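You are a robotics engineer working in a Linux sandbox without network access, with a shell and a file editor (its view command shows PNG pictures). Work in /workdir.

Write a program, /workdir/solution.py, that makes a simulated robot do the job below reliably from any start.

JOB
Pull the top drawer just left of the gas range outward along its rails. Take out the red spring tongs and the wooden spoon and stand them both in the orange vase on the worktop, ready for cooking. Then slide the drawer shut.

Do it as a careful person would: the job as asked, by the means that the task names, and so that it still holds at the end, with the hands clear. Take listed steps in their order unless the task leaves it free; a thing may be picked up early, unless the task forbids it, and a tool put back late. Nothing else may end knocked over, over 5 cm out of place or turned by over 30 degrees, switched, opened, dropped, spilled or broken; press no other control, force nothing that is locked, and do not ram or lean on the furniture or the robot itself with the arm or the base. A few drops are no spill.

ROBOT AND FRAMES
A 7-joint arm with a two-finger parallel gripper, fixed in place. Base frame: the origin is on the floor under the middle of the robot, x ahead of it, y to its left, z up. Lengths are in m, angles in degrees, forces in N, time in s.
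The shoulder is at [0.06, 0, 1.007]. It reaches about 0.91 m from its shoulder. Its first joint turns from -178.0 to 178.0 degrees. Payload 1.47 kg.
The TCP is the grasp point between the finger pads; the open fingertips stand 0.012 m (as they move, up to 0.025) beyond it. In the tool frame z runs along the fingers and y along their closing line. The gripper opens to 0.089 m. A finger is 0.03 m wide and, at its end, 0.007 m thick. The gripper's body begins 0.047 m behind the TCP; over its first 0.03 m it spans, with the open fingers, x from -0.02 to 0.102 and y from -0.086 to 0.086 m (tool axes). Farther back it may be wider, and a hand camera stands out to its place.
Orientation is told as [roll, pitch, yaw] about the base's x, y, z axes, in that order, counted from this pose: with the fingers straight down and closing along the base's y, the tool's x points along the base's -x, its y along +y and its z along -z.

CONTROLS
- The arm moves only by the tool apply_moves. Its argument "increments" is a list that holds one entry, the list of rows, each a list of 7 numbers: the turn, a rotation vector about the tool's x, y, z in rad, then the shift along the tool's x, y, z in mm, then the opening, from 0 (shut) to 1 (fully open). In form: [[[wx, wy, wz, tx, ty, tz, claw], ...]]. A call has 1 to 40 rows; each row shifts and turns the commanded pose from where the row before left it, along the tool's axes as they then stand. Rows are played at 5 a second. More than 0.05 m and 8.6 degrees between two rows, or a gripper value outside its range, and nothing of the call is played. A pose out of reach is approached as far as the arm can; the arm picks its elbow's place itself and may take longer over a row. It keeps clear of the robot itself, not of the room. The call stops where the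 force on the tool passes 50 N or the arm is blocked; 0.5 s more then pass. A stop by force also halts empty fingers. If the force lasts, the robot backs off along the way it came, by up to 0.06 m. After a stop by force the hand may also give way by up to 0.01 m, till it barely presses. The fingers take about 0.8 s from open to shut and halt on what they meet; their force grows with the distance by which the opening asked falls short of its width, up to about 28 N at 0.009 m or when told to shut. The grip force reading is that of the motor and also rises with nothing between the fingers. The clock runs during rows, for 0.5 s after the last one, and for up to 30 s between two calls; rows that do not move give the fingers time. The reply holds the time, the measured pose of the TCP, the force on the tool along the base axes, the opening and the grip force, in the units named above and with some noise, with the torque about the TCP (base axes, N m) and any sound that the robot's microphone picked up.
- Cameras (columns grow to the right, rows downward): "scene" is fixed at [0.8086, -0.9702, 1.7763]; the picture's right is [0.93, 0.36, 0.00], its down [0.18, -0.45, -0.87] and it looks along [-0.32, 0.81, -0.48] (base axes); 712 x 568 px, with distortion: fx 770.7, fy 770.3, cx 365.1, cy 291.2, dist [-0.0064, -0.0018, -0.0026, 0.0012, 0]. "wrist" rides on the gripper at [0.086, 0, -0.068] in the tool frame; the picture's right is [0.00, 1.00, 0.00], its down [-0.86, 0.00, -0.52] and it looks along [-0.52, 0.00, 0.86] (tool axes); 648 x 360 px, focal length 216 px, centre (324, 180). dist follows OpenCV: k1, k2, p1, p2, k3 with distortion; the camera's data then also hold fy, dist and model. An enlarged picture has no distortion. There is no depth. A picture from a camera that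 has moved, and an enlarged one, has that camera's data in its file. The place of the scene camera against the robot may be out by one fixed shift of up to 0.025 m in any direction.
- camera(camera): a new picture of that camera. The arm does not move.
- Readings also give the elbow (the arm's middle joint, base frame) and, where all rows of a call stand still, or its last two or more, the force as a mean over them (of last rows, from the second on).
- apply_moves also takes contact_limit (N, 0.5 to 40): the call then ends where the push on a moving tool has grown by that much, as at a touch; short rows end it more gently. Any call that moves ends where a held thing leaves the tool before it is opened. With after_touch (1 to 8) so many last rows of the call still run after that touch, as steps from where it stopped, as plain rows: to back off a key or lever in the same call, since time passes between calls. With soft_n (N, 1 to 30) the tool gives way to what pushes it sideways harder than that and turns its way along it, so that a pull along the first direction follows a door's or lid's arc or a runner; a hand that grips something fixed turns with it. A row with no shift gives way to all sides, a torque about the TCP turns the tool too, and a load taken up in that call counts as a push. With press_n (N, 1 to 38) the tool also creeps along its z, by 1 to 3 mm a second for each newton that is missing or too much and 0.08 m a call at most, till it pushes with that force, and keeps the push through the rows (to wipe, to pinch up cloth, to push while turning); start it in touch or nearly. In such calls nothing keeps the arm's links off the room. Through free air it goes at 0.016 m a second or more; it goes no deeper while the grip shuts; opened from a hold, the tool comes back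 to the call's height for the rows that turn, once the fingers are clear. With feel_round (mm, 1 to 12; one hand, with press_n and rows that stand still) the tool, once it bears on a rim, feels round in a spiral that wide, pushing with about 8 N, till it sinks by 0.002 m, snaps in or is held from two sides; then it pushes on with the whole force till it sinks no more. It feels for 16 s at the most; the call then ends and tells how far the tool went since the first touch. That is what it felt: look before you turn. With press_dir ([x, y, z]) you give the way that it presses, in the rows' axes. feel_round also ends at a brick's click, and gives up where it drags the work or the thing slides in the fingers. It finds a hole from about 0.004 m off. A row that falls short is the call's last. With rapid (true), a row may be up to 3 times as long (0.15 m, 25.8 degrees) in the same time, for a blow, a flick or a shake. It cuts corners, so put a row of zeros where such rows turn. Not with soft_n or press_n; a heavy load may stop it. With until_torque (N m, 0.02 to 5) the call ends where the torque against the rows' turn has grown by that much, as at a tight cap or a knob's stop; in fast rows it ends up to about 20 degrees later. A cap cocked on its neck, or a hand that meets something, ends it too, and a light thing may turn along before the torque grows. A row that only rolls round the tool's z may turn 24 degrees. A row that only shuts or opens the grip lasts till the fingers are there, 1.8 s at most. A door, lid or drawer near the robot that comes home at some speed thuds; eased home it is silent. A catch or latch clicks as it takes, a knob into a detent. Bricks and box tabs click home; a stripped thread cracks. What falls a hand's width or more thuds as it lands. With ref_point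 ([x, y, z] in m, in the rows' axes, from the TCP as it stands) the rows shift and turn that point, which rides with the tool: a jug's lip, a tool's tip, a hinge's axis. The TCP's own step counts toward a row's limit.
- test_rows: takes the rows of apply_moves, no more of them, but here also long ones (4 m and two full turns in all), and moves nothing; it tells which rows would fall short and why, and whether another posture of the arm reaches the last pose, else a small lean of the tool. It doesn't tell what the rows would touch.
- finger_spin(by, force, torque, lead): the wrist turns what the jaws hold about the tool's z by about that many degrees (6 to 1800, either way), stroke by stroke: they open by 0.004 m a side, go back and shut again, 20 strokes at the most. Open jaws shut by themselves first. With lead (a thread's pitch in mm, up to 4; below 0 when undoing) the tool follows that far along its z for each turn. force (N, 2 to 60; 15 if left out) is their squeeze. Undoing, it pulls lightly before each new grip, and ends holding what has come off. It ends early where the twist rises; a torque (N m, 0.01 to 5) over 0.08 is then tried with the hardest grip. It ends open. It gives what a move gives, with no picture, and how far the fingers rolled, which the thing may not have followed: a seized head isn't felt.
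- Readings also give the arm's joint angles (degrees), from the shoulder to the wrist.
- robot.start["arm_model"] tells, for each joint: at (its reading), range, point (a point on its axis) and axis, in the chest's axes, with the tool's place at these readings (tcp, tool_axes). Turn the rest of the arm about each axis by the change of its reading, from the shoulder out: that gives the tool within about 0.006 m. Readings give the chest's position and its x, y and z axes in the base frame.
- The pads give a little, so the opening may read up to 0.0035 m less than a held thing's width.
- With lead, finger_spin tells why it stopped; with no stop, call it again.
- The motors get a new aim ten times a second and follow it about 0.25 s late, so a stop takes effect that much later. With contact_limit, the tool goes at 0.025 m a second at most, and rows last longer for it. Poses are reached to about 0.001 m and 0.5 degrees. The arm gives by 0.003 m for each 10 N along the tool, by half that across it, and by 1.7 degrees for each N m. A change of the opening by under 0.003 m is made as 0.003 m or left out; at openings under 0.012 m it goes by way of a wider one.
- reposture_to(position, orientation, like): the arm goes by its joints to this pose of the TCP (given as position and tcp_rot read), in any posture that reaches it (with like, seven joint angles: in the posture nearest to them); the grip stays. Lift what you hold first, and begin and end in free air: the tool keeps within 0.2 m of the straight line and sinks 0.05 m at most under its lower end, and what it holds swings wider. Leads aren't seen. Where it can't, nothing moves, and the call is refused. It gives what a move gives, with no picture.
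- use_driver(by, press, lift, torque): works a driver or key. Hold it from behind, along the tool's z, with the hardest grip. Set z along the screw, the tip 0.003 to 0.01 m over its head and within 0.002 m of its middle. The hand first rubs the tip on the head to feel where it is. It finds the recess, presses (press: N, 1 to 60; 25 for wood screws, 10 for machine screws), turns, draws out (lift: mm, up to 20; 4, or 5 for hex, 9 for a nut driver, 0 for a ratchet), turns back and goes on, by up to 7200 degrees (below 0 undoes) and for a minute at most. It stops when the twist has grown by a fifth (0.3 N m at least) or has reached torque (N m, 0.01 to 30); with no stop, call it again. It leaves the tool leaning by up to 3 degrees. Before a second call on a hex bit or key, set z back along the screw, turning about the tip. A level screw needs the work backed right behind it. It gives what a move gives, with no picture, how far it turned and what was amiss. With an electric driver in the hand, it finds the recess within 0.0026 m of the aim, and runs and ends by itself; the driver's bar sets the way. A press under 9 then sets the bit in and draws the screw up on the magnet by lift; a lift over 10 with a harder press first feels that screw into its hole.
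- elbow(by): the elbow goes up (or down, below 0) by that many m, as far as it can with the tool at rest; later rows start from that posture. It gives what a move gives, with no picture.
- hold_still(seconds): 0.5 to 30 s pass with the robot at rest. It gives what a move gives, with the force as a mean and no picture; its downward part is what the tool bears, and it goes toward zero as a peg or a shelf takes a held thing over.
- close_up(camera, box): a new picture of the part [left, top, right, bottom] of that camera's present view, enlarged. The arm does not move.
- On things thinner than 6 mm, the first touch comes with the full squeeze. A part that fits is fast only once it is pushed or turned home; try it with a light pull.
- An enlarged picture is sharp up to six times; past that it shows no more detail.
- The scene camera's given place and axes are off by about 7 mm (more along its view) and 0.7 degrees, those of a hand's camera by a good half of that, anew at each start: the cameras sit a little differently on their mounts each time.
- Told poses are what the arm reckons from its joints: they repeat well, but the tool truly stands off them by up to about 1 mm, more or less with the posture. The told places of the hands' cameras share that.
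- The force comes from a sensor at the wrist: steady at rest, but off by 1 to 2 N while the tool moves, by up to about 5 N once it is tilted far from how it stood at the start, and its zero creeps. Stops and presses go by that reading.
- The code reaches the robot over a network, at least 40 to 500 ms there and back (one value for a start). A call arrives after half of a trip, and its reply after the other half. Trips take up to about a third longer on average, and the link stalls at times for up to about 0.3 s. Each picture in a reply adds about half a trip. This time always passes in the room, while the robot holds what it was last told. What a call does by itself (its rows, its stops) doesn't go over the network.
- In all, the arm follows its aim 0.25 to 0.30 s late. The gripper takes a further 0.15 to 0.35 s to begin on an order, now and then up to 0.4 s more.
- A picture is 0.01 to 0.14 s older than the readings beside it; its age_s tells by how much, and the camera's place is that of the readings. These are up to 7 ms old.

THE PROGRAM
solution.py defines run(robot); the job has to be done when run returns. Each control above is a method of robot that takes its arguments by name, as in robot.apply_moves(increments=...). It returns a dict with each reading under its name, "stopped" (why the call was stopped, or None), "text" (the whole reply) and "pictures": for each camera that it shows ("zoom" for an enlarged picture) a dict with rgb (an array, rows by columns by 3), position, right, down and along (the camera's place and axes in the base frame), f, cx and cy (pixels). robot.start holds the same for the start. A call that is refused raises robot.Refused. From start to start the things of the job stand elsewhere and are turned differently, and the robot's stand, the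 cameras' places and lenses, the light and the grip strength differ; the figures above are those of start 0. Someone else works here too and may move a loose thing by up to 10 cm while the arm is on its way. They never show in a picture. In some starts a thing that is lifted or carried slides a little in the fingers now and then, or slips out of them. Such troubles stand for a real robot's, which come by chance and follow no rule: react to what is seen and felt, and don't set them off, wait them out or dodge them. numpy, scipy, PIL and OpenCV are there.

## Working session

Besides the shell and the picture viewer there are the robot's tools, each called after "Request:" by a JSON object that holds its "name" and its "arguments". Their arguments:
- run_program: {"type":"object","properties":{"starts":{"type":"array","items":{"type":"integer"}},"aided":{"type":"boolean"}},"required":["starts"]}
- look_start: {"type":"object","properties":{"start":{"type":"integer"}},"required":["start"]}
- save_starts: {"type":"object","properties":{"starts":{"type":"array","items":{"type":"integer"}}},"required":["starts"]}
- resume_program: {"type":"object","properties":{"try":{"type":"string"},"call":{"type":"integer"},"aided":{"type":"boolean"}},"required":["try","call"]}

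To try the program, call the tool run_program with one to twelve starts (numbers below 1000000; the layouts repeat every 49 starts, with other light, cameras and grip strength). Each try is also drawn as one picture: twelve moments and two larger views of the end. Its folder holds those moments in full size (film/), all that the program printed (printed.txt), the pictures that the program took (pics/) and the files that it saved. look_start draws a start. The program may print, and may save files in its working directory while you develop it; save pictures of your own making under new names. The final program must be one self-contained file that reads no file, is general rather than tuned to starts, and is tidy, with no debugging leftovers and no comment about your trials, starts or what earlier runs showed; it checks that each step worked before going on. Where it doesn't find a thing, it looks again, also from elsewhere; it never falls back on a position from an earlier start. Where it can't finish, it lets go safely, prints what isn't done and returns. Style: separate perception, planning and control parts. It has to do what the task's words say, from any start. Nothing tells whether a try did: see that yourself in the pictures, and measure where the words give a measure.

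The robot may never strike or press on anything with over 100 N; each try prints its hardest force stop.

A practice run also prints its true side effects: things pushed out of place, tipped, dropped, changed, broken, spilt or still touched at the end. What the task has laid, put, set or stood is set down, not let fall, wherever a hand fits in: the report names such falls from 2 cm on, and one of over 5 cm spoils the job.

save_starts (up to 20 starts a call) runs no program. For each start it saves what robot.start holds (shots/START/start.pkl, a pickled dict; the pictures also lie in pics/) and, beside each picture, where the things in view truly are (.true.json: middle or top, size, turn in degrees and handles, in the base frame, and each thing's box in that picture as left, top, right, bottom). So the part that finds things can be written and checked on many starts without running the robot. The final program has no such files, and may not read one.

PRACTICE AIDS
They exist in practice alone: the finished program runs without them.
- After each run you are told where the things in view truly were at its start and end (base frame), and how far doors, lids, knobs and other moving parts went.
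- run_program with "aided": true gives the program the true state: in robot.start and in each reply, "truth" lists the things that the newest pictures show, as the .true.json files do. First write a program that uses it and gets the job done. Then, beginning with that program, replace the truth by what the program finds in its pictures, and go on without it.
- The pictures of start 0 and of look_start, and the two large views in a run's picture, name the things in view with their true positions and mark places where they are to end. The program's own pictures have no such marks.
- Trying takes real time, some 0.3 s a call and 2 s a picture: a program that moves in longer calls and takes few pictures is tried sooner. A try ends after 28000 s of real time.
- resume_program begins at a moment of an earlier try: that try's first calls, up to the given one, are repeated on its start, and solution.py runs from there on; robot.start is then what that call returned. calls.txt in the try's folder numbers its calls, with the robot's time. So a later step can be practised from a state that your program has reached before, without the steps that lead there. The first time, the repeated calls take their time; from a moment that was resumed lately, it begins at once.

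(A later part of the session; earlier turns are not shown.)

```bash
cd /workdir && wc -l src/*.py dev/*.py && cat build.sh
```

```text
    11 src/00_head.py
   123 src/10_geometry.py
   293 src/20_models.py
   211 src/30_view.py
   136 src/32_room.py
   198 src/34_things.py
   165 src/40_motion.py
    27 src/42_views.py
    74 src/45_drawer_plans.py
   347 src/47_utensil_plans.py
    75 src/60_control.py
   184 src/70_job.py
    43 dev/base.py
    20 dev/cases.py
    53 dev/data.py
    38 dev/kin0.py
    28 dev/lib.py
    14 dev/mont.py
    19 dev/p1.py
    22 dev/p2.py
    24 dev/p3.py
    22 dev/p4.py
    40 dev/p5.py
    18 dev/p6.py
   102 dev/p7.py
    70 dev/p8.py
    15 dev/plan_all.py
    25 dev/spy.py
    22 dev/survey.py
    13 dev/tri.py
  2432 total
#!/bin/bash
# usage: build.sh [dev files...]  -> solution.py
cd /workdir; cat src/*.py "$@" > solution.py; python -c "import ast;ast.parse(open('solution.py').read())"; wc -l solution.py
```

```bash
cd /workdir && cat src/00_head.py src/10_geometry.py src/20_models.py
```

```text
import warnings
from functools import cached_property, lru_cache
from itertools import islice, product
from typing import NamedTuple

import cv2
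import numpy as np
from scipy import ndimage, optimize
from scipy.spatial.transform import Rotation


# ======================================================================
# Geometry
# ======================================================================

UP = np.array([0.0, 0.0, 1.0])
FINGERS_DOWN = np.diag([-1.0, 1.0, -1.0])
FAR = 0.12


class Trouble(Exception):
    """A step of the job could not be done."""


class Mishap(Exception):
    """Something did not go as planned; the step can be tried again."""


def unit(vector):
    vector = np.asarray(vector, float)
    return vector / np.linalg.norm(vector, axis=-1, keepdims=True)


def turn(rotation_vector):
    return Rotation.from_rotvec(rotation_vector).as_matrix()


def turn_between(first, second):
    """Rotation vector, in base axes, that carries one set of axes into the other."""
    return Rotation.from_matrix(second @ first.T).as_rotvec()


def heading(angle):
    return np.array([np.cos(angle), np.sin(angle), 0.0])


def tool_axes(z, x):
    """Axes with the fingers along z and the camera side as near to x as can be."""
    z = unit(z)
    x = unit(np.asarray(x, float) - z * (z @ x))
    return np.column_stack([x, np.cross(z, x), z])


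class Pose(NamedTuple):
    p: np.ndarray
    R: np.ndarray

    def shifted(self, shift):
        return Pose(self.p + shift, self.R)

    def backed(self, distance):
        return Pose(self.p - distance * self.R[:, 2], self.R)

    def to_base(self, points):
        return np.asarray(points) @ self.R.T + self.p

    def to_local(self, points):
        return (np.asarray(points) - self.p) @ self.R

    def carry(self, pose):
        """A pose that is told in this frame, told in the base frame."""
        return Pose(self.to_base(pose.p), self.R @ pose.R)

    def inverse(self):
        return Pose(-self.p @ self.R, self.R.T)

    def place(self, spheres):
        return np.column_stack([self.to_base(spheres[:, :3]), spheres[:, 3]])


def stacked(poses):
    """The positions and the axes of a list of poses, or of a list of such lists, as two arrays."""
    parts = poses if isinstance(poses[0], Pose) else [stacked(path) for path in poses]
    return np.array([part[0] for part in parts]), np.array([part[1] for part in parts])


def between(first, second, count):
    """Evenly spaced poses after the first, up to and including the second."""
    shares = np.arange(1, count + 1) / count
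    turns = turn(shares[:, None] * turn_between(first.R, second.R))
    return [Pose(first.p + share * (second.p - first.p), rotation @ first.R)
            for share, rotation in zip(shares, turns)]


def subdivide(poses, step=0.03, angle=8.0):
    """The same path with no step longer than the given shift and turn."""
    path = [poses[0]]
    for first, second in zip(poses, poses[1:]):
        length = np.linalg.norm(second.p - first.p) / step
        swing = np.degrees(np.linalg.norm(turn_between(first.R, second.R))) / angle
        path += between(first, second, int(max(1, np.ceil(max(length, swing) - 1e-6))))
    return path


def beads(start, end, radius, spacing=0.9):
    """Spheres, as rows of x, y, z and radius, that fill a rod."""
    start, end = np.asarray(start, float), np.asarray(end, float)
    count = int(np.ceil(np.linalg.norm(end - start) / (spacing * radius))) + 1
    return np.column_stack([np.linspace(start, end, count), np.full(count, radius)])


def box_gaps(points, boxes):
    """Signed distance from each point to the nearest box, up to FAR; boxes are (low, high) corners."""
    nearest = np.full(points.shape[:-1], FAR, np.float32)
    axes = [np.ascontiguousarray(points[..., i], np.float32) for i in range(3)]
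    least, most = np.array([(axis.min() - FAR, axis.max() + FAR) for axis in axes]).T
    for low, high in np.asarray(boxes, np.float32):
        if (low > most).any() or (high < least).any():
            continue
        x, y, z = (np.maximum(low[i] - axes[i], axes[i] - high[i]) for i in range(3))
        inside = np.minimum(np.maximum(np.maximum(x, y), z), 0)
        outside = np.sqrt(np.maximum(x, 0) ** 2 + np.maximum(y, 0) ** 2 + np.maximum(z, 0) ** 2)
        np.minimum(nearest, inside + outside, out=nearest)
    return nearest


def sphere_gaps(points, others, radii):
    """Distance from each point to the nearest of the other spheres."""
    points, others = points.astype(np.float32), others.astype(np.float32)
    squares = ((points ** 2).sum(-1)[..., :, None] + (others ** 2).sum(-1)[..., None, :]
               - 2 * points @ np.swapaxes(others, -1, -2))
    return (np.sqrt(np.maximum(squares, 0)) - radii.astype(np.float32)).min(-1)


# ======================================================================
# Models of the robot and the kitchen
# ======================================================================

FULL_OPENING = 0.089
WRIST_REACH = 0.645
CAMERA_PLACE = np.array([0.086, 0.0, -0.068])
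WRIST_AXES = np.array([[0.0, -0.856, -0.517], [1.0, 0.0, 0.0], [0.0, -0.517, 0.856]])
WRIST_FOCAL, WRIST_SIZE = 216.0, (648, 360)

# Shapes of the links, from the shoulder, with all joints at zero.
LINK_SHAPES = [
    beads((0, 0, -0.23), (0, 0, -0.11), 0.058),
    beads((0, 0, -0.06), (0, 0, 0), 0.058),
    np.vstack([beads((0, 0.07, 0), (0, 0.07, 0.12), 0.055), beads((0, 0.02, 0.14), (0, 0, 0.17), 0.055)]),
    beads((0.01, 0.01, 0.22), (0.052, 0.02, 0.293), 0.057),
    np.vstack([beads((0.052, -0.06, 0.293), (-0.025, -0.05, 0.37), 0.053),
               beads((-0.025, -0.02, 0.40), (-0.025, 0, 0.46), 0.050)]),
    np.vstack([beads((-0.025, 0, 0.49), (-0.025, -0.02, 0.53), 0.044),
               beads((-0.025, -0.045, 0.56), (-0.025, -0.055, 0.635), 0.044)]),
    np.vstack([beads((-0.025, 0, 0.635), (-0.06, 0, 0.645), 0.046),
               beads((-0.101, 0, 0.625), (-0.101, 0, 0.71), 0.044)]),
]
STAND_BOXES = [((-0.145, -0.125, 0.69), (0.162, 0.215, 0.742)), ((-0.09, -0.09, 0.0), (0.09, 0.09, 0.70))]
ARM_COLUMN = np.array([0.06, 0.0, 0.066])
MAST = np.vstack([beads((-0.094, 0.17, 0.75), (-0.094, 0.17, 1.48), 0.034),
                  beads((-0.085, 0.115, 1.525), (-0.065, 0.215, 1.525), 0.06)])


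def fingertip_reach(width):
    """How far the fingertips stand beyond the TCP at this opening."""
    return np.sqrt(0.055 ** 2 - (width / 2 - 0.009) ** 2) - 0.0295


@lru_cache(maxsize=None)
def hand_shape(width):
    """The gripper and its camera as spheres in the tool frame."""
    half, tip = width / 2, fingertip_reach(width)
    swing = np.arcsin((half - 0.009) / 0.055) + np.radians(21)
    parts = [beads((0, -0.026, -0.072), (0, 0.026, -0.072), 0.029),
             beads((0, -0.017, -0.10), (0, 0.017, -0.10), 0.038),
             beads((0, -0.008, -0.135), (0, 0.008, -0.135), 0.042),
             beads((-0.041, 0, -0.088), (-0.041, 0, -0.104), 0.023),
             beads((0.045, 0, -0.108), (0.075, 0, -0.086), 0.011, 1.5),
             [[0.091, 0, -0.077, 0.022], [0, -0.052, -0.163, 0.013]]]
    for side in (-1, 1):
        for x in (-0.01, 0.01):
            parts.append(beads((x, side * (half + 0.0035), tip - 0.005),
                               (x, side * (half + 0.007), tip - 0.034), 0.005, 2.0))
        parts.append([[0, side * (half + 0.012), tip - 0.045, 0.012],
                      [0, side * (half + 0.024), tip - 0.060, 0.011],
                      [0, side * (0.035 + 0.0515 * np.sin(swing)), 0.0515 * np.cos(swing) - 0.091, 0.010]])
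    return np.vstack(parts)


class Arm:
    """Kinematics; every method takes many postures at once, in radians."""

    def __init__(self, start):
        model = start["arm_model"]
        chest = Pose(np.array(start["chest position"]), np.array(start["chest axes"]).T)
        self.limits = np.radians(model["range"])
        self._define(chest.to_base(model["point"]), unit(np.array(model["axis"]) @ chest.R.T),
                     Pose(chest.to_base(model["tcp"]), chest.R @ np.array(model["tool_axes"]).T))
        upright = -np.radians(model["at"])[None]
        points, axes, tcp, frame = self._chain(upright)[:4]
        self._define(points[0], axes[0], Pose(tcp[0], frame[0]))
        self.shoulder = self.points[0]
        self.radii = np.concatenate([shape[:, 3] for shape in LINK_SHAPES])
        self.link_of = np.concatenate([np.full(len(shape), i) for i, shape in enumerate(LINK_SHAPES)])

    def _define(self, points, axes, tool):
        self.points, self.axes, self.tool = points, axes, tool
        self.cross = np.array([np.cross(np.eye(3), axis) for axis in axes])
        self.cross2 = self.cross @ self.cross

    def _chain(self, q):
        rotation, shift = np.broadcast_to(np.eye(3), (len(q), 3, 3)), np.zeros((len(q), 3))
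        points, axes, links = [], [], []
        sines, versines = np.sin(q)[..., None, None], 1 - np.cos(q)[..., None, None]
        for i in range(7):
            links.append((rotation, shift))
            points.append(rotation @ self.points[i] + shift)
            axes.append(rotation @ self.axes[i])
            rotation = rotation @ (np.eye(3) + sines[:, i] * self.cross[i] + versines[:, i] * self.cross2[i])
            shift = points[i] - rotation @ self.points[i]
        return np.stack(points, 1), np.stack(axes, 1), rotation @ self.tool.p + shift, rotation @ self.tool.R, links

    def tool_at(self, q):
        return self._chain(np.atleast_2d(q))[2:4]

    def pose_at(self, q):
        tcp, frame = self.tool_at(q)
        return Pose(tcp[0], frame[0])

    def shape_at(self, q):
        """Centres of the links' spheres, with the tool's position and axes."""
        _, _, tcp, frame, links = self._chain(q)
        centres = [(shape[:, :3] + self.shoulder) @ rotation.transpose(0, 2, 1) + shift[:, None]
                   for shape, (rotation, shift) in zip(LINK_SHAPES, links)]
        return np.concatenate(centres, 1), tcp, frame

    def may_reach(self, pose):
        """A quick test that rules out poses which would put the wrist too far from the shoulder."""
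        wrist, shoulder = self.tool.to_local(self.points[5]), pose.to_local(self.shoulder)
        return np.hypot(np.hypot(*shoulder[:2]) - np.hypot(*wrist[:2]), shoulder[2] - wrist[2]) < WRIST_REACH

    def margin(self, q):
        """Distance to the nearest joint limit."""
        return np.minimum(q - self.limits[:, 0], self.limits[:, 1] - q).min(-1)

    def solve(self, p, R, q, rounds, margin=0.0):
        """Least-motion inverse kinematics from the postures q; also tells which ones arrived."""
        q = np.array(q, float)
        for round_ in range(rounds + 1):
            points, axes, tcp, frame, _ = self._chain(q)
            twist = 0.5 * np.cross(frame, np.broadcast_to(R, frame.shape), axis=1).sum(2)
            facing = np.einsum("...ij,...ij->...", frame, R) > 1
            twist[~facing] = unit(twist[~facing] + 1e-6)
            error = np.concatenate([p - tcp, 0.3 * twist], 1)
            size = np.linalg.norm(error, axis=1)
            if round_ == rounds or size.max() < 2e-4:
                return q, size < 1.5e-3
            jacobian = np.concatenate([np.cross(axes, tcp[:, None] - points), 0.3 * axes], 2)
            normal = jacobian.transpose(0, 2, 1) @ jacobian + 5e-5 * np.eye(6)
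            change = (jacobian @ np.linalg.solve(normal, error[..., None]))[..., 0]
            change *= np.minimum(1, 0.5 / (np.abs(change).max(1, keepdims=True) + 1e-9))
            q = np.clip(q + change, self.limits[:, 0] + margin, self.limits[:, 1] - margin)

    def track(self, p, R, q):
        """The postures that the arm takes along tool paths p[path, step], and where it keeps up."""
        postures, kept = [], []
        for step in range(p.shape[1]):
            reached, arrived = self.solve(p[:, step], R[:, step], q, 3)
            kept.append(arrived & (np.abs(reached - q).max(1) < 0.45))
            postures.append(reached)
            q = reached
        return np.stack(postures, 1), np.stack(kept, 1)


# The kitchen's furniture is told in its own axes: u into the worktop, v to the left and z up,
# from the point on the floor under the middle of the shut drawer's handle.
WORKTOP_Z = 0.914
WORKTOP_EDGE_U = 0.008
WORKTOP_END_V = -0.213
PLINTH_Z = 0.10
BAR_Z, BAR_RADIUS, BAR_HALF = 0.788, 0.006, 0.096
FRONT_U, FRONT_TOP_Z, FRONT_HALF = (0.035, 0.052), 0.870, 0.212
TRAY_U, TRAY_HALF, TRAY_FLOOR_Z, TRAY_TOP_Z = 0.064, 0.168, 0.732, 0.838
DRAWER_TRAVEL = 0.40

FURNITURE = {
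    "cupboards": ((0.030, -0.22, 0.0), (0.70, 0.90, 0.70)),
    "neighbouring drawer": ((0.030, 0.185, 0.0), (0.70, 0.90, 0.89)),
    "worktop": ((0.008, -0.215, 0.880), (0.70, 1.50, 0.914)),
    "door handles": ((-0.010, 0.14, 0.48), (0.04, 0.29, 0.70)),
    "gloves over the edge": ((-0.060, 0.31, 0.77), (0.20, 0.62, 0.945)),
    "side run of cupboards": ((-1.60, 0.80, 0.0), (0.70, 1.50, 0.96)),
    "range": ((-0.020, -1.00, 0.0), (0.70, -0.215, 0.955)),
    "oven handle": ((-0.095, -1.00, 0.72), (0.0, -0.225, 0.82)),
    "burner knobs": ((-0.060, -1.00, 0.82), (0.0, -0.28, 0.91)),
    "back guard": ((0.540, -1.00, 0.9), (0.70, -0.215, 1.22)),
    "wall": ((0.650, -1.00, 0.9), (0.90, 1.50, 2.4)),
    "kettle": ((0.440, 0.40, 0.9), (0.66, 0.70, 1.21)),
    "wall cupboards": ((0.333, -0.22, 1.370), (0.70, 1.50, 2.4)),
    "wall cupboard handles": ((0.295, 0.18, 1.40), (0.34, 0.70, 1.65)),
    "hood": ((0.110, -1.00, 1.455), (0.70, -0.20, 2.4)),
}
DRAWER_PARTS = {
    "bar": [((-BAR_RADIUS, -BAR_HALF, BAR_Z - BAR_RADIUS), (BAR_RADIUS, BAR_HALF, BAR_Z + BAR_RADIUS))],
    "front": [((FRONT_U[0], -FRONT_HALF, 0.71), (FRONT_U[1], FRONT_HALF, FRONT_TOP_Z))],
    "walls": [((FRONT_U[1], -0.181, 0.72), (TRAY_U, 0.181, TRAY_TOP_Z)),
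              ((FRONT_U[1], TRAY_HALF, 0.72), (0.58, 0.181, TRAY_TOP_Z)),
              ((FRONT_U[1], -0.181, 0.72), (0.58, -TRAY_HALF, TRAY_TOP_Z))],
    "floor": [((FRONT_U[1], -0.181, 0.715), (0.58, 0.181, TRAY_FLOOR_Z))],
}

VASE_HEIGHT = 0.171
VASE_TOP_Z = WORKTOP_Z + VASE_HEIGHT
VASE_PROFILE = np.array([(0.0, 0.037), (0.02, 0.050), (0.04, 0.059), (0.06, 0.0625), (0.08, 0.058), (0.10, 0.0485),
                         (0.12, 0.039), (0.138, 0.034), (0.155, 0.037), (0.171, 0.042)])
VASE_NECK_Z, VASE_FLOOR_Z = WORKTOP_Z + 0.138, WORKTOP_Z + 0.005


class Kind(NamedTuple):
    """A utensil, told from its thin end: x runs toward its head and z is up as it lies.

    Its axis lies at the height rest, and passes the vase's neck at the distance prop from its middle.
    """
    name: str
    length: float
    rest: float
    prop: float
    balance: float
    shape: np.ndarray


TONGS_SPLAY = 0.108


def tongs_spread(x):
    """How far each arm of the open tongs stands from their middle."""
    return 0.0035 + TONGS_SPLAY * x


def tongs_shape():
    parts = [[[0.008, 0, 0, 0.008], [0.0225, 0, 0, 0.011]]]
    for side, (first, last, half) in product((-1, 1), ((0.04, 0.228, 0.006), (0.238, 0.276, 0.011))):
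        parts += [beads((first, side * tongs_spread(first), z), (last, side * tongs_spread(last), z), 0.004, 4.0)
                  for z in (-half, half)]
    return np.vstack(parts)


SPOON = Kind("wooden spoon", 0.299, 0.007, 0.023, 0.18, np.vstack(
    [beads((0.006, 0, 0), (0.22, 0, 0), 0.006, 2.0)]
    + [[0.257 + 0.034 * np.cos(angle), 0.016 * np.sin(angle), 0.001, 0.008] for angle in np.arange(12) * np.pi / 6]))
TONGS = Kind("tongs", 0.281, 0.015, 0.013, 0.13, tongs_shape())
TURNER = Kind("turner", 0.327, 0.010, 0.024, 0.15, np.vstack(
    [beads((0.01, 0, 0), (0.115, 0, 0), 0.010, 1.5), beads((0.125, 0, 0.002), (0.23, 0, 0.002), 0.006, 2.5)]
    + [beads((0.24, y, -0.002), (0.32, y, -0.002), 0.008, 2.5) for y in (-0.03, -0.01, 0.01, 0.03)]))


class Thing(NamedTuple):
    """A utensil that lies on the drawer's floor or on the worktop."""
    kind: Kind
    pose: Pose

    @classmethod
    def lying(cls, kind, middle, angle, level):
        axes = turn(angle * UP)
        return cls(kind, Pose(np.array([middle[0], middle[1], level + kind.rest]) - kind.length / 2 * axes[:, 0], axes))

    @property
    def level(self):
        return self.pose.p[2] - self.kind.rest

    @property
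    def support(self):
        return "worktop" if self.level > TRAY_TOP_Z else "floor"

    @property
    def ends(self):
        return self.pose.to_base([(0, 0, 0), (self.kind.length, 0, 0)])

    @property
    def spheres(self):
        return self.pose.place(self.kind.shape)


class Kitchen:
    """Where the furniture stands, how far the drawer is out and what else is in the way."""

    def __init__(self, origin, angle):
        self.pull = 0.0
        self.vase = None
        self.leaning = None
        self.loose = {}
        self.place(origin, angle)

    def place(self, origin, angle):
        self.angle = angle
        self.u, self.v = heading(angle), heading(angle + np.pi / 2)
        self.frame = Pose(np.array([origin[0], origin[1], 0.0]), np.column_stack([self.u, self.v, UP]))

    def at(self, u, v, z):
        return self.frame.to_base([u, v, z])

    def vase_gaps(self, points):
        """Distance to the vase, taken as solid."""
        out = np.linalg.norm(points[..., :2] - self.vase[:2], axis=-1)
        height = points[..., 2] - WORKTOP_Z
        levels = np.linspace(0, VASE_HEIGHT, 10)
        radii = np.interp(levels, *VASE_PROFILE.T)
        gaps = np.hypot(np.maximum(out[..., None] - radii, 0), height[..., None] - levels).min(-1)
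        return np.where(height < VASE_HEIGHT, np.minimum(gaps, out - np.interp(height, *VASE_PROFILE.T)), gaps)

    def gaps(self, points, pull=None, ignore=()):
        """Distance from points[posture, sphere] to the nearest thing that is not to be touched."""
        local = self.frame.to_local(points)
        gaps = box_gaps(local, [box for name, box in FURNITURE.items() if name not in ignore])
        local[..., 0] += np.reshape(self.pull if pull is None else pull, (-1, 1))
        boxes = [box for name, part in DRAWER_PARTS.items() if name not in ignore for box in part]
        gaps = np.minimum(gaps, box_gaps(local, boxes))
        if self.vase is not None and "vase" not in ignore:
            near = np.linalg.norm(points[..., :2] - self.vase[:2], axis=-1) < 0.17
            gaps[near] = np.minimum(gaps[near], self.vase_gaps(points[near]))
        for name, spheres in self.loose.items():
            if name not in ignore:
                near = ((points > spheres[:, :3].min(0) - 0.07) & (points < spheres[:, :3].max(0) + 0.07)).all(-1)
                gaps[near] = np.minimum(gaps[near], sphere_gaps(points[near], spheres[:, :3], spheres[:, 3]))
        return gaps
```

```bash
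cd /workdir && cat src/30_view.py src/32_room.py
```

```text
# ======================================================================
# Perception: pictures
# ======================================================================

def search(score, spans, steps, rounds=4):
    """The numbers within plus or minus the spans that score best, found on ever finer grids, and their score."""
    steps = np.array(steps, float)
    reach = np.round(np.array(spans) / steps)
    best = np.zeros(len(steps))
    for _ in range(rounds):
        axes = [np.arange(-count, count + 1) * step for count, step in zip(reach, steps)]
        trials = best + np.stack(np.meshgrid(*axes), -1).reshape(-1, len(steps))
        scores = np.concatenate([score(part) for part in np.array_split(trials, len(trials) // 500 + 1)])
        best, steps, reach = trials[np.argmax(scores)], steps / 2.5, np.minimum(reach, 2)
    return best, scores.max()


def ramp(values, low, high):
    return np.clip((values - low) / (high - low), 0, 1)


def box_corners(low, high):
    return np.array(list(product(*zip(low, high))), float)


class View:
    """A picture with its camera, and how deep each pixel sees before something known is in the way."""

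    def __init__(self, picture, tool=None, width=None):
        self.rgb = np.asarray(picture["rgb"])
        axes = np.column_stack([picture["right"], picture["down"], picture["along"]])
        self.camera = Pose(np.array(picture["position"], float), Rotation.from_matrix(axes).as_matrix())
        self.focal = np.array([picture["f"], picture.get("fy", picture["f"])], float)
        self.centre = np.array([picture["cx"], picture["cy"]], float) - 0.5
        self.dist = np.array(picture.get("dist", np.zeros(5)), float)
        self.size = np.array(self.rgb.shape[1::-1])
        self.tool, self.width = tool, width
        self.depth = np.full(self.rgb.shape[:2], np.inf, np.float32)

    def correct(self, error):
        """Puts the camera where it truly is: shifted along its own axes and rolled about its line of sight."""
        self.camera = self.camera.carry(Pose(error[:3], turn(error[3] * UP)))

    def project(self, points):
        """Pixels and depths of the points; those behind the camera land far outside the picture."""
        local = self.camera.to_local(points)
        flat = local[..., :2] / np.maximum(local[..., 2:], 1e-4)
        if self.dist.any():
            k1, k2, p1, p2, k3 = self.dist
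            x, y = np.moveaxis(np.clip(flat, -2, 2), -1, 0)
            square = x * x + y * y
            scale = 1 + square * (k1 + square * (k2 + square * k3))
            flat = np.stack([x * scale + 2 * p1 * x * y + p2 * (square + 2 * x * x),
                             y * scale + 2 * p2 * x * y + p1 * (square + 2 * y * y)], -1)
        return np.where(local[..., 2:] > 1e-3, flat * self.focal + self.centre, -1e4), local[..., 2]

    def rays(self, pixels):
        """The way that each pixel's ray goes for one unit of depth."""
        flat = (np.asarray(pixels, float) - self.centre) / self.focal
        return np.concatenate([flat, np.ones_like(flat[..., :1])], -1) @ self.camera.R.T

    def sample(self, image, points):
        """The image's values at the points, and which points the picture shows."""
        pixels, depths = self.project(points)
        inside = ((pixels >= 0) & (pixels <= self.size - 1)).all(-1)
        x, y = np.moveaxis(np.clip(pixels, 0, self.size - 1), -1, 0)
        values = ndimage.map_coordinates(image, [y, x], order=1, mode="nearest")
        return values, inside & (depths < self.depth[(y + 0.5).astype(int), (x + 0.5).astype(int)])

    def cover_hull(self, corners, depth=None):
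        """Notes what a small convex body hides."""
        pixels, depths = self.project(corners)
        if (depths > 0.004).sum() > 2:
            patch = np.zeros(self.depth.shape, np.uint8)
            cv2.fillConvexPoly(patch, cv2.convexHull(np.round(pixels[depths > 0.004]).astype(np.int32)), 1)
            np.minimum(self.depth, depths.min() if depth is None else depth, out=self.depth, where=patch > 0)

    def cover_spheres(self, spheres):
        circle = np.array([heading(angle) for angle in np.arange(10) * np.pi / 5])
        for *centre, radius in spheres:
            self.cover_hull(centre + radius * circle @ tool_axes(centre - self.camera.p, [0.3, 0.2, 1]).T)

    def cover_boxes(self, frame, boxes):
        """Notes what boxes hide, which are told in the frame's axes."""
        rays = self.rays(np.stack(np.meshgrid(*map(np.arange, self.size)), -1)) @ frame.R + 1e-9
        for box in boxes:
            low, high = (np.array(box) - frame.to_local(self.camera.p))[:, None, None] / rays
            enters, leaves = np.minimum(low, high).max(-1), np.maximum(low, high).min(-1)
            np.minimum(self.depth, enters, out=self.depth, where=(enters < leaves) & (enters > 0))

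    def cover_hand(self):
        for corners in finger_hulls(self.width):
            self.cover_hull(self.tool.to_base(corners))

    def cover_tongs(self, pose):
        """Leaves out the pixels of the tongs, whose arms could be taken for the spoon's handle."""
        for side in (-1, 1):
            corners = box_corners((0, -0.005, -0.012), (TONGS.length, 0.005, 0.012))
            corners[:, 1] += side * tongs_spread(corners[:, 0])
            self.cover_hull(pose.to_base(corners), 0.0)

    def cover_vase(self, vase):
        """Leaves out the vase's pixels, against which nothing red or wooden can be told."""
        rings = np.array([[vase + (radius + 0.004) * heading(angle) + height * UP for angle in np.arange(16) * np.pi / 8]
                          for height, radius in VASE_PROFILE])
        for lower, upper in zip(rings, rings[1:]):
            self.cover_hull(np.vstack([lower, upper]), 0.0)

    @cached_property
    def grey(self):
        return cv2.GaussianBlur(self.rgb.mean(2).astype(np.float32), (0, 0), 0.7)

    @cached_property
    def logs(self):
        """The logarithms of red, green and blue, whose differences do not change with the light's strength."""
        return np.log(cv2.GaussianBlur(self.rgb.astype(np.float32), (0, 0), 0.6) + 5).transpose(2, 0, 1)

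    @cached_property
    def warmth(self):
        """How much redder than green each pixel is, beyond what the picture's white surfaces are."""
        red, green, blue = self.logs
        return red - green - np.median((red - green)[blue >= np.percentile(blue, 85)])

    @cached_property
    def orange(self):
        return ramp(self.warmth, 0.14, 0.36) * ramp(self.grey, 12, 25)


def finger_hulls(width):
    """Corners, in the tool frame, of the bodies that the hand camera sees of its own gripper."""
    half, tip = width / 2, fingertip_reach(width)
    hulls = [box_corners((-0.04, -0.04, -0.056), (0.0375, 0.04, -0.0495))]
    for side in (-1, 1):
        hulls += [box_corners((-0.016, half, tip - 0.046), (0.016, half + 0.008, tip + 0.001)) * [1, side, 1],
                  box_corners((-0.016, half + 0.002, tip - 0.046), (0.017, half + 0.012, tip - 0.018)) * [1, side, 1],
                  box_corners((-0.016, half + 0.003, tip - 0.075), (0.02, half + 0.022, tip - 0.037)) * [1, side, 1],
                  box_corners((-0.016, half + 0.003, tip - 0.075), (0.02, half + 0.04, tip - 0.052)) * [1, side, 1]]
    return hulls


@lru_cache(maxsize=None)
def blank_view(width):
    """What the hand camera could see, in the tool's frame."""
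    right, down, along = WRIST_AXES.T
    view = View({"rgb": np.zeros((*WRIST_SIZE[::-1], 3), np.uint8), "position": CAMERA_PLACE,
                 "right": right, "down": down, "along": along,
                 "f": 1.08 * WRIST_FOCAL, "cx": WRIST_SIZE[0] / 2, "cy": WRIST_SIZE[1] / 2},
                Pose(np.zeros(3), np.eye(3)), width)
    view.cover_hand()
    return view


def shown_share(tool, points, width):
    """How many of the points the hand camera would show with the tool at this pose."""
    view = blank_view(round(width, 2))
    return view.sample(view.depth, tool.to_local(points))[1].mean()


class Outline(NamedTuple):
    """Points along edges, each with the direction to the edge's lighter side."""
    points: np.ndarray
    sides: np.ndarray

    @classmethod
    def of(cls, *edges):
        """From edges given as first point, last point, number of points and direction."""
        return cls(np.vstack([np.linspace(first, last, count) for first, last, count, _ in edges]),
                   np.vstack([np.tile(unit(side), (count, 1)) for _, _, count, side in edges]))

    def flanks(self, reach):
        return np.array([self.points + reach * self.sides, self.points - reach * self.sides])


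def contrast(view, image, flanks):
    """How much lighter the image is on the first of flanks[..., 2, point] than on the second; 0 where unseen."""
    values, shown = view.sample(image, flanks)
    return (values[..., 0, :] - values[..., 1, :]) * shown.all(-2), shown.all(-2)


def finger_outline(width):
    half, tip = width / 2 + 0.0005, fingertip_reach(width) - 0.0002
    near, far, back = 0.015, -0.015, half + 0.0065
    one = Outline.of(((near, half + 0.002, tip), (near, back - 0.001, tip), 6, (0, 0, 1)),
                     ((near - 0.004, half, tip), (far + 0.005, half, tip), 8, (0, -1, 0)),
                     ((far, half, tip - 0.006), (far, half, tip - 0.03), 8, (0, -1, 0)),
                     ((near, back, tip - 0.002), (near, back, tip - 0.015), 6, (0, 1, 0)))
    return Outline(*(np.vstack([part, part * [1, -1, 1]]) for part in one))


def hand_camera_error(views):
    """The hand camera's shift (in its own axes) and roll on its mount, from where it sees the fingers.

    Also tells how clearly the fainter of the two fingers stands out.
    """
    def steps(errors):
        total = 0
        for view in views:
            told = view.camera.to_local(view.tool.to_base(finger_outline(view.width).flanks(0.0005)))
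            seen = told - errors[:, None, None, :3]
            seen = seen - errors[:, 3, None, None, None] * np.cross(UP, seen)
            total = total + contrast(view, view.grey, view.camera.to_base(seen))[0]
        return total.reshape(len(errors), 2, -1).mean(-1)

    def score(errors):
        return np.sqrt(np.maximum(steps(errors), 0) + 5).sum(1) * (1 - 150 * (errors ** 2).sum(1))

    error = search(score, [0.011, 0.011, 0.012, 0], [0.0007, 0.0007, 0.002, 1], 1)[0]
    error = error + search(lambda changes: score(error + changes), [0.001, 0.001, 0.002, 0.018], [0.0005, 0.0005, 0.001, 0.006])[0]
    return error, steps(error[None]).min()


# ======================================================================
# Perception: the vase, the worktop and the drawer
# ======================================================================

VASE_LEVELS = np.linspace(0, VASE_HEIGHT, 30)
VASE_RADII = np.interp(VASE_LEVELS, *VASE_PROFILE.T)


def beside_vase(eye, points, vase):
    """How far the rays from the eye through points[..., point] pass outside the vase; negative if they meet it."""
    rays = unit(points - eye)[..., None, :]
    rings = np.stack(np.broadcast_arrays(vase[..., 0:1], vase[..., 1:2], WORKTOP_Z + VASE_LEVELS), -1) - eye
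    rings = rings[..., None, :, :]
    misses = (rings * rays).sum(-1, keepdims=True) * rays - rings
    across = unit(np.cross(rays, UP + 1e-6))
    sideways, upward = (misses * across).sum(-1), (misses * np.cross(across, rays)).sum(-1)
    flattening = np.maximum(np.abs(rays[..., 2]), 0.12)
    scaled = np.hypot(sideways, upward / flattening) + 1e-9
    return ((scaled - VASE_RADII) * scaled / (np.hypot(sideways, upward / flattening ** 2) + 1e-9)).min(-1)


def vase_match(view, vase, shifts, spread):
    """How well the orange in the picture fills the vase's silhouette when that is shifted; 1 at best."""
    middle = np.array([*vase[:2], WORKTOP_Z + VASE_HEIGHT / 2])
    axes = tool_axes(middle - view.camera.p, UP + 0.01)
    cells = np.arange(-0.15, 0.15, max(0.004, spread / 3))
    points = middle + np.stack(np.meshgrid(cells, cells), -1).reshape(-1, 2) @ axes[:, :2].T
    outside = beside_vase(view.camera.p, points, vase)
    near = np.abs(outside) < spread
    inside = 1 - 2 * ramp(outside[near], -0.002, 0.002)
    values, shown = view.sample(view.orange, points[near] + shifts[:, None])
    return ((2 * values - 1) * inside * shown).sum(1) / np.maximum(shown.sum(1), 0.6 * len(inside))


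def fit_vase(view, guess, span):
    """The vase's place on the worktop near the guess, and how well it fits."""
    vase, match = np.array([*guess[:2], WORKTOP_Z]), 0.0
    for span, spread in ((span, 0.03), (0.008, 0.012), (0.003, 0.008)):
        shift, match = search(lambda shifts: vase_match(view, vase, shifts @ np.eye(3)[:2], spread),
                              [span] * 2, [min(span / 3, 0.008)] * 2, 3)
        vase = vase + [*shift, 0]
    return vase, match


def find_vase(view):
    """The place of the orange patch that is most like the vase, or None."""
    _, _, stats, centres = cv2.connectedComponentsWithStats(((view.warmth > 0.5) & (view.grey > 25)).astype(np.uint8))
    largest = [1 + i for i in np.argsort(-stats[1:, cv2.CC_STAT_AREA])[:4] if stats[1 + i, cv2.CC_STAT_AREA] > 150]
    guesses = [view.camera.p + ray * (WORKTOP_Z + 0.08 - view.camera.p[2]) / min(ray[2], -1e-3)
               for ray in view.rays(centres[largest])]
    fits = [fit_vase(view, guess, 0.07) for guess in guesses if np.linalg.norm(guess[:2]) < 1.3]
    vase, match = max(fits, key=lambda fit: fit[1], default=(None, 0))
    return vase if match > 0.35 else None


def scene_camera_offset(view, vase):
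    """How far the scene camera stands off its told place, from where it sees the vase whose place is known."""
    across = tool_axes(vase + VASE_HEIGHT / 2 * UP - view.camera.p, UP)[:, :2].T
    offset, _ = search(lambda shifts: vase_match(view, vase, -shifts @ across, 0.025), [0.06] * 2, [0.006] * 2)
    return offset @ across


WORKTOP_OUTLINE = Outline.of(
    ((WORKTOP_EDGE_U, WORKTOP_END_V + 0.02, WORKTOP_Z), (WORKTOP_EDGE_U, 0.28, WORKTOP_Z), 24, (1, 0, 0)),
    ((0.04, WORKTOP_END_V, WORKTOP_Z), (0.50, WORKTOP_END_V, WORKTOP_Z), 24, (0, 1, 0)))
CUPBOARD_OUTLINE = Outline.of(((FRONT_U[0], -0.18, PLINTH_Z), (FRONT_U[0], 0.6, PLINTH_Z), 12, (-2, 0, 1)),
                              ((FRONT_U[0], WORKTOP_END_V, 0.15), (FRONT_U[0], WORKTOP_END_V, 0.7), 12, (0, 1, 0)))


def on_trial(places, points):
    """Points told in the kitchen's axes, for each of the kitchen's trial places (x, y and angle)."""
    x, y, angle = places.T.reshape(3, -1, *[1] * (points.ndim - 1))
    u, v, z = np.moveaxis(points, -1, 0)
    return np.stack(np.broadcast_arrays(x + u * np.cos(angle) - v * np.sin(angle),
                                        y + u * np.sin(angle) + v * np.cos(angle), z), -1)


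def kitchen_match(view, image, places, reach):
    """How well each trial place explains the light worktop and cupboards beside the dark range and floor."""
    light = np.array([(u, v, WORKTOP_Z) for u in (0.035, 0.12, 0.25, 0.42) for v in (-0.18, -0.1, 0.05, 0.22)])
    dark = np.array([(u, v, WORKTOP_Z + 0.02) for u in (0.07, 0.18, 0.3, 0.45) for v in (-0.26, -0.36, -0.55)])
    match = 0
    for points, sign in ((light, 1), (dark, -1)):
        values, shown = view.sample(image, on_trial(places, points))
        match = match + (sign * (2 * ramp(values, -1.1, -0.4) - 1) * shown).mean(-1)
    front, end = np.split(contrast(view, image, on_trial(places, WORKTOP_OUTLINE.flanks(reach)))[0], 2, -1)
    cupboards = contrast(view, image, on_trial(places, CUPBOARD_OUTLINE.flanks(1.5 * reach)))[0]
    x, y = (view.camera.p[:2] - places[:, :2]).T
    facing = ramp(x * np.cos(places[:, 2]) + y * np.sin(places[:, 2]), 0.03, -0.08)
    return (match + np.clip(end, -1, 1).mean(-1) + (1 - facing) * np.clip(2 * front, -1, 1).mean(-1)
            + facing * (np.clip(np.minimum(5 * front, 2.5 - 2.5 * front), -1, 1).mean(-1) + np.clip(2 * cupboards, -1, 1).mean(-1)))


def find_kitchen(views, vase):
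    """Roughly the kitchen's place (x, y and angle), given that the vase stands on the worktop."""
    images = [np.log(cv2.GaussianBlur(view.grey, (0, 0), 1.2) + 10) for view in views]
    images = [image - np.percentile(image[np.isinf(view.depth)], 92) for view, image in zip(views, images)]

    def score(places, reach):
        return sum(kitchen_match(view, image, places, reach) for view, image in zip(views, images))

    u, v, angle = (axis.ravel() for axis in np.meshgrid(
        np.arange(0.04, 0.60, 0.025), np.arange(-0.17, 0.45, 0.025), np.radians(np.arange(0, 360, 4))))
    places = np.column_stack([vase[0] - u * np.cos(angle) + v * np.sin(angle),
                              vase[1] - u * np.sin(angle) - v * np.cos(angle), angle])
    places = places[places[:, 0] * np.cos(angle) + places[:, 1] * np.sin(angle) > 0.15]
    scores = np.concatenate([score(part, 0.025) for part in np.array_split(places, len(places) // 2000 + 1)])
    fits = [(search(lambda shifts: score(place + shifts, 0.015), [0.024, 0.024, 0.05], [0.008, 0.008, 0.017], 2), place)
            for place in places[np.argsort(-scores)[:16]]]
    (shift, match), place = max(fits, key=lambda fit: fit[0][1])
    return place + shift, match


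def fit_kitchen(view, place, span):
    """The kitchen's place from the worktop's front edge and end, and how clearly each of the two shows."""
    image = np.log(view.grey + 10)
    for image, reach, span, step in ((image, 0.005, span, 0.004), (view.grey / 100, 0.0015, 0.004, 0.001)):
        def steps(places):
            return contrast(view, image, on_trial(places, WORKTOP_OUTLINE.flanks(reach)))[0]

        place = place + search(lambda shifts: steps(place + shifts).mean(-1), [span, span, 2.5 * span], [step, step, 2.5 * step], 3)[0]
    return place, (steps(place[None]) > 0.15).reshape(2, -1).mean(1)


def measure_pull(view, kitchen, span):
    """How far the drawer is out, from the outer edge of its white front, or None if that does not show."""
    flanks = Outline.of(((FRONT_U[0], -0.2, FRONT_TOP_Z), (FRONT_U[0], 0.2, FRONT_TOP_Z), 40, (1, 0, 0))).flanks(0.0015)

    def steps(pulls):
        points = kitchen.frame.to_base(flanks) - pulls[:, :, None, None] * kitchen.u
        return np.clip(contrast(view, view.logs[2], points)[0], -1, 1)

    pull = kitchen.pull + search(lambda changes: steps(kitchen.pull + changes).mean(-1), [span], [0.001], 2)[0]
    return float(pull[0]) if (steps(pull[None]) > 0.3).sum() >= 12 else None
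```

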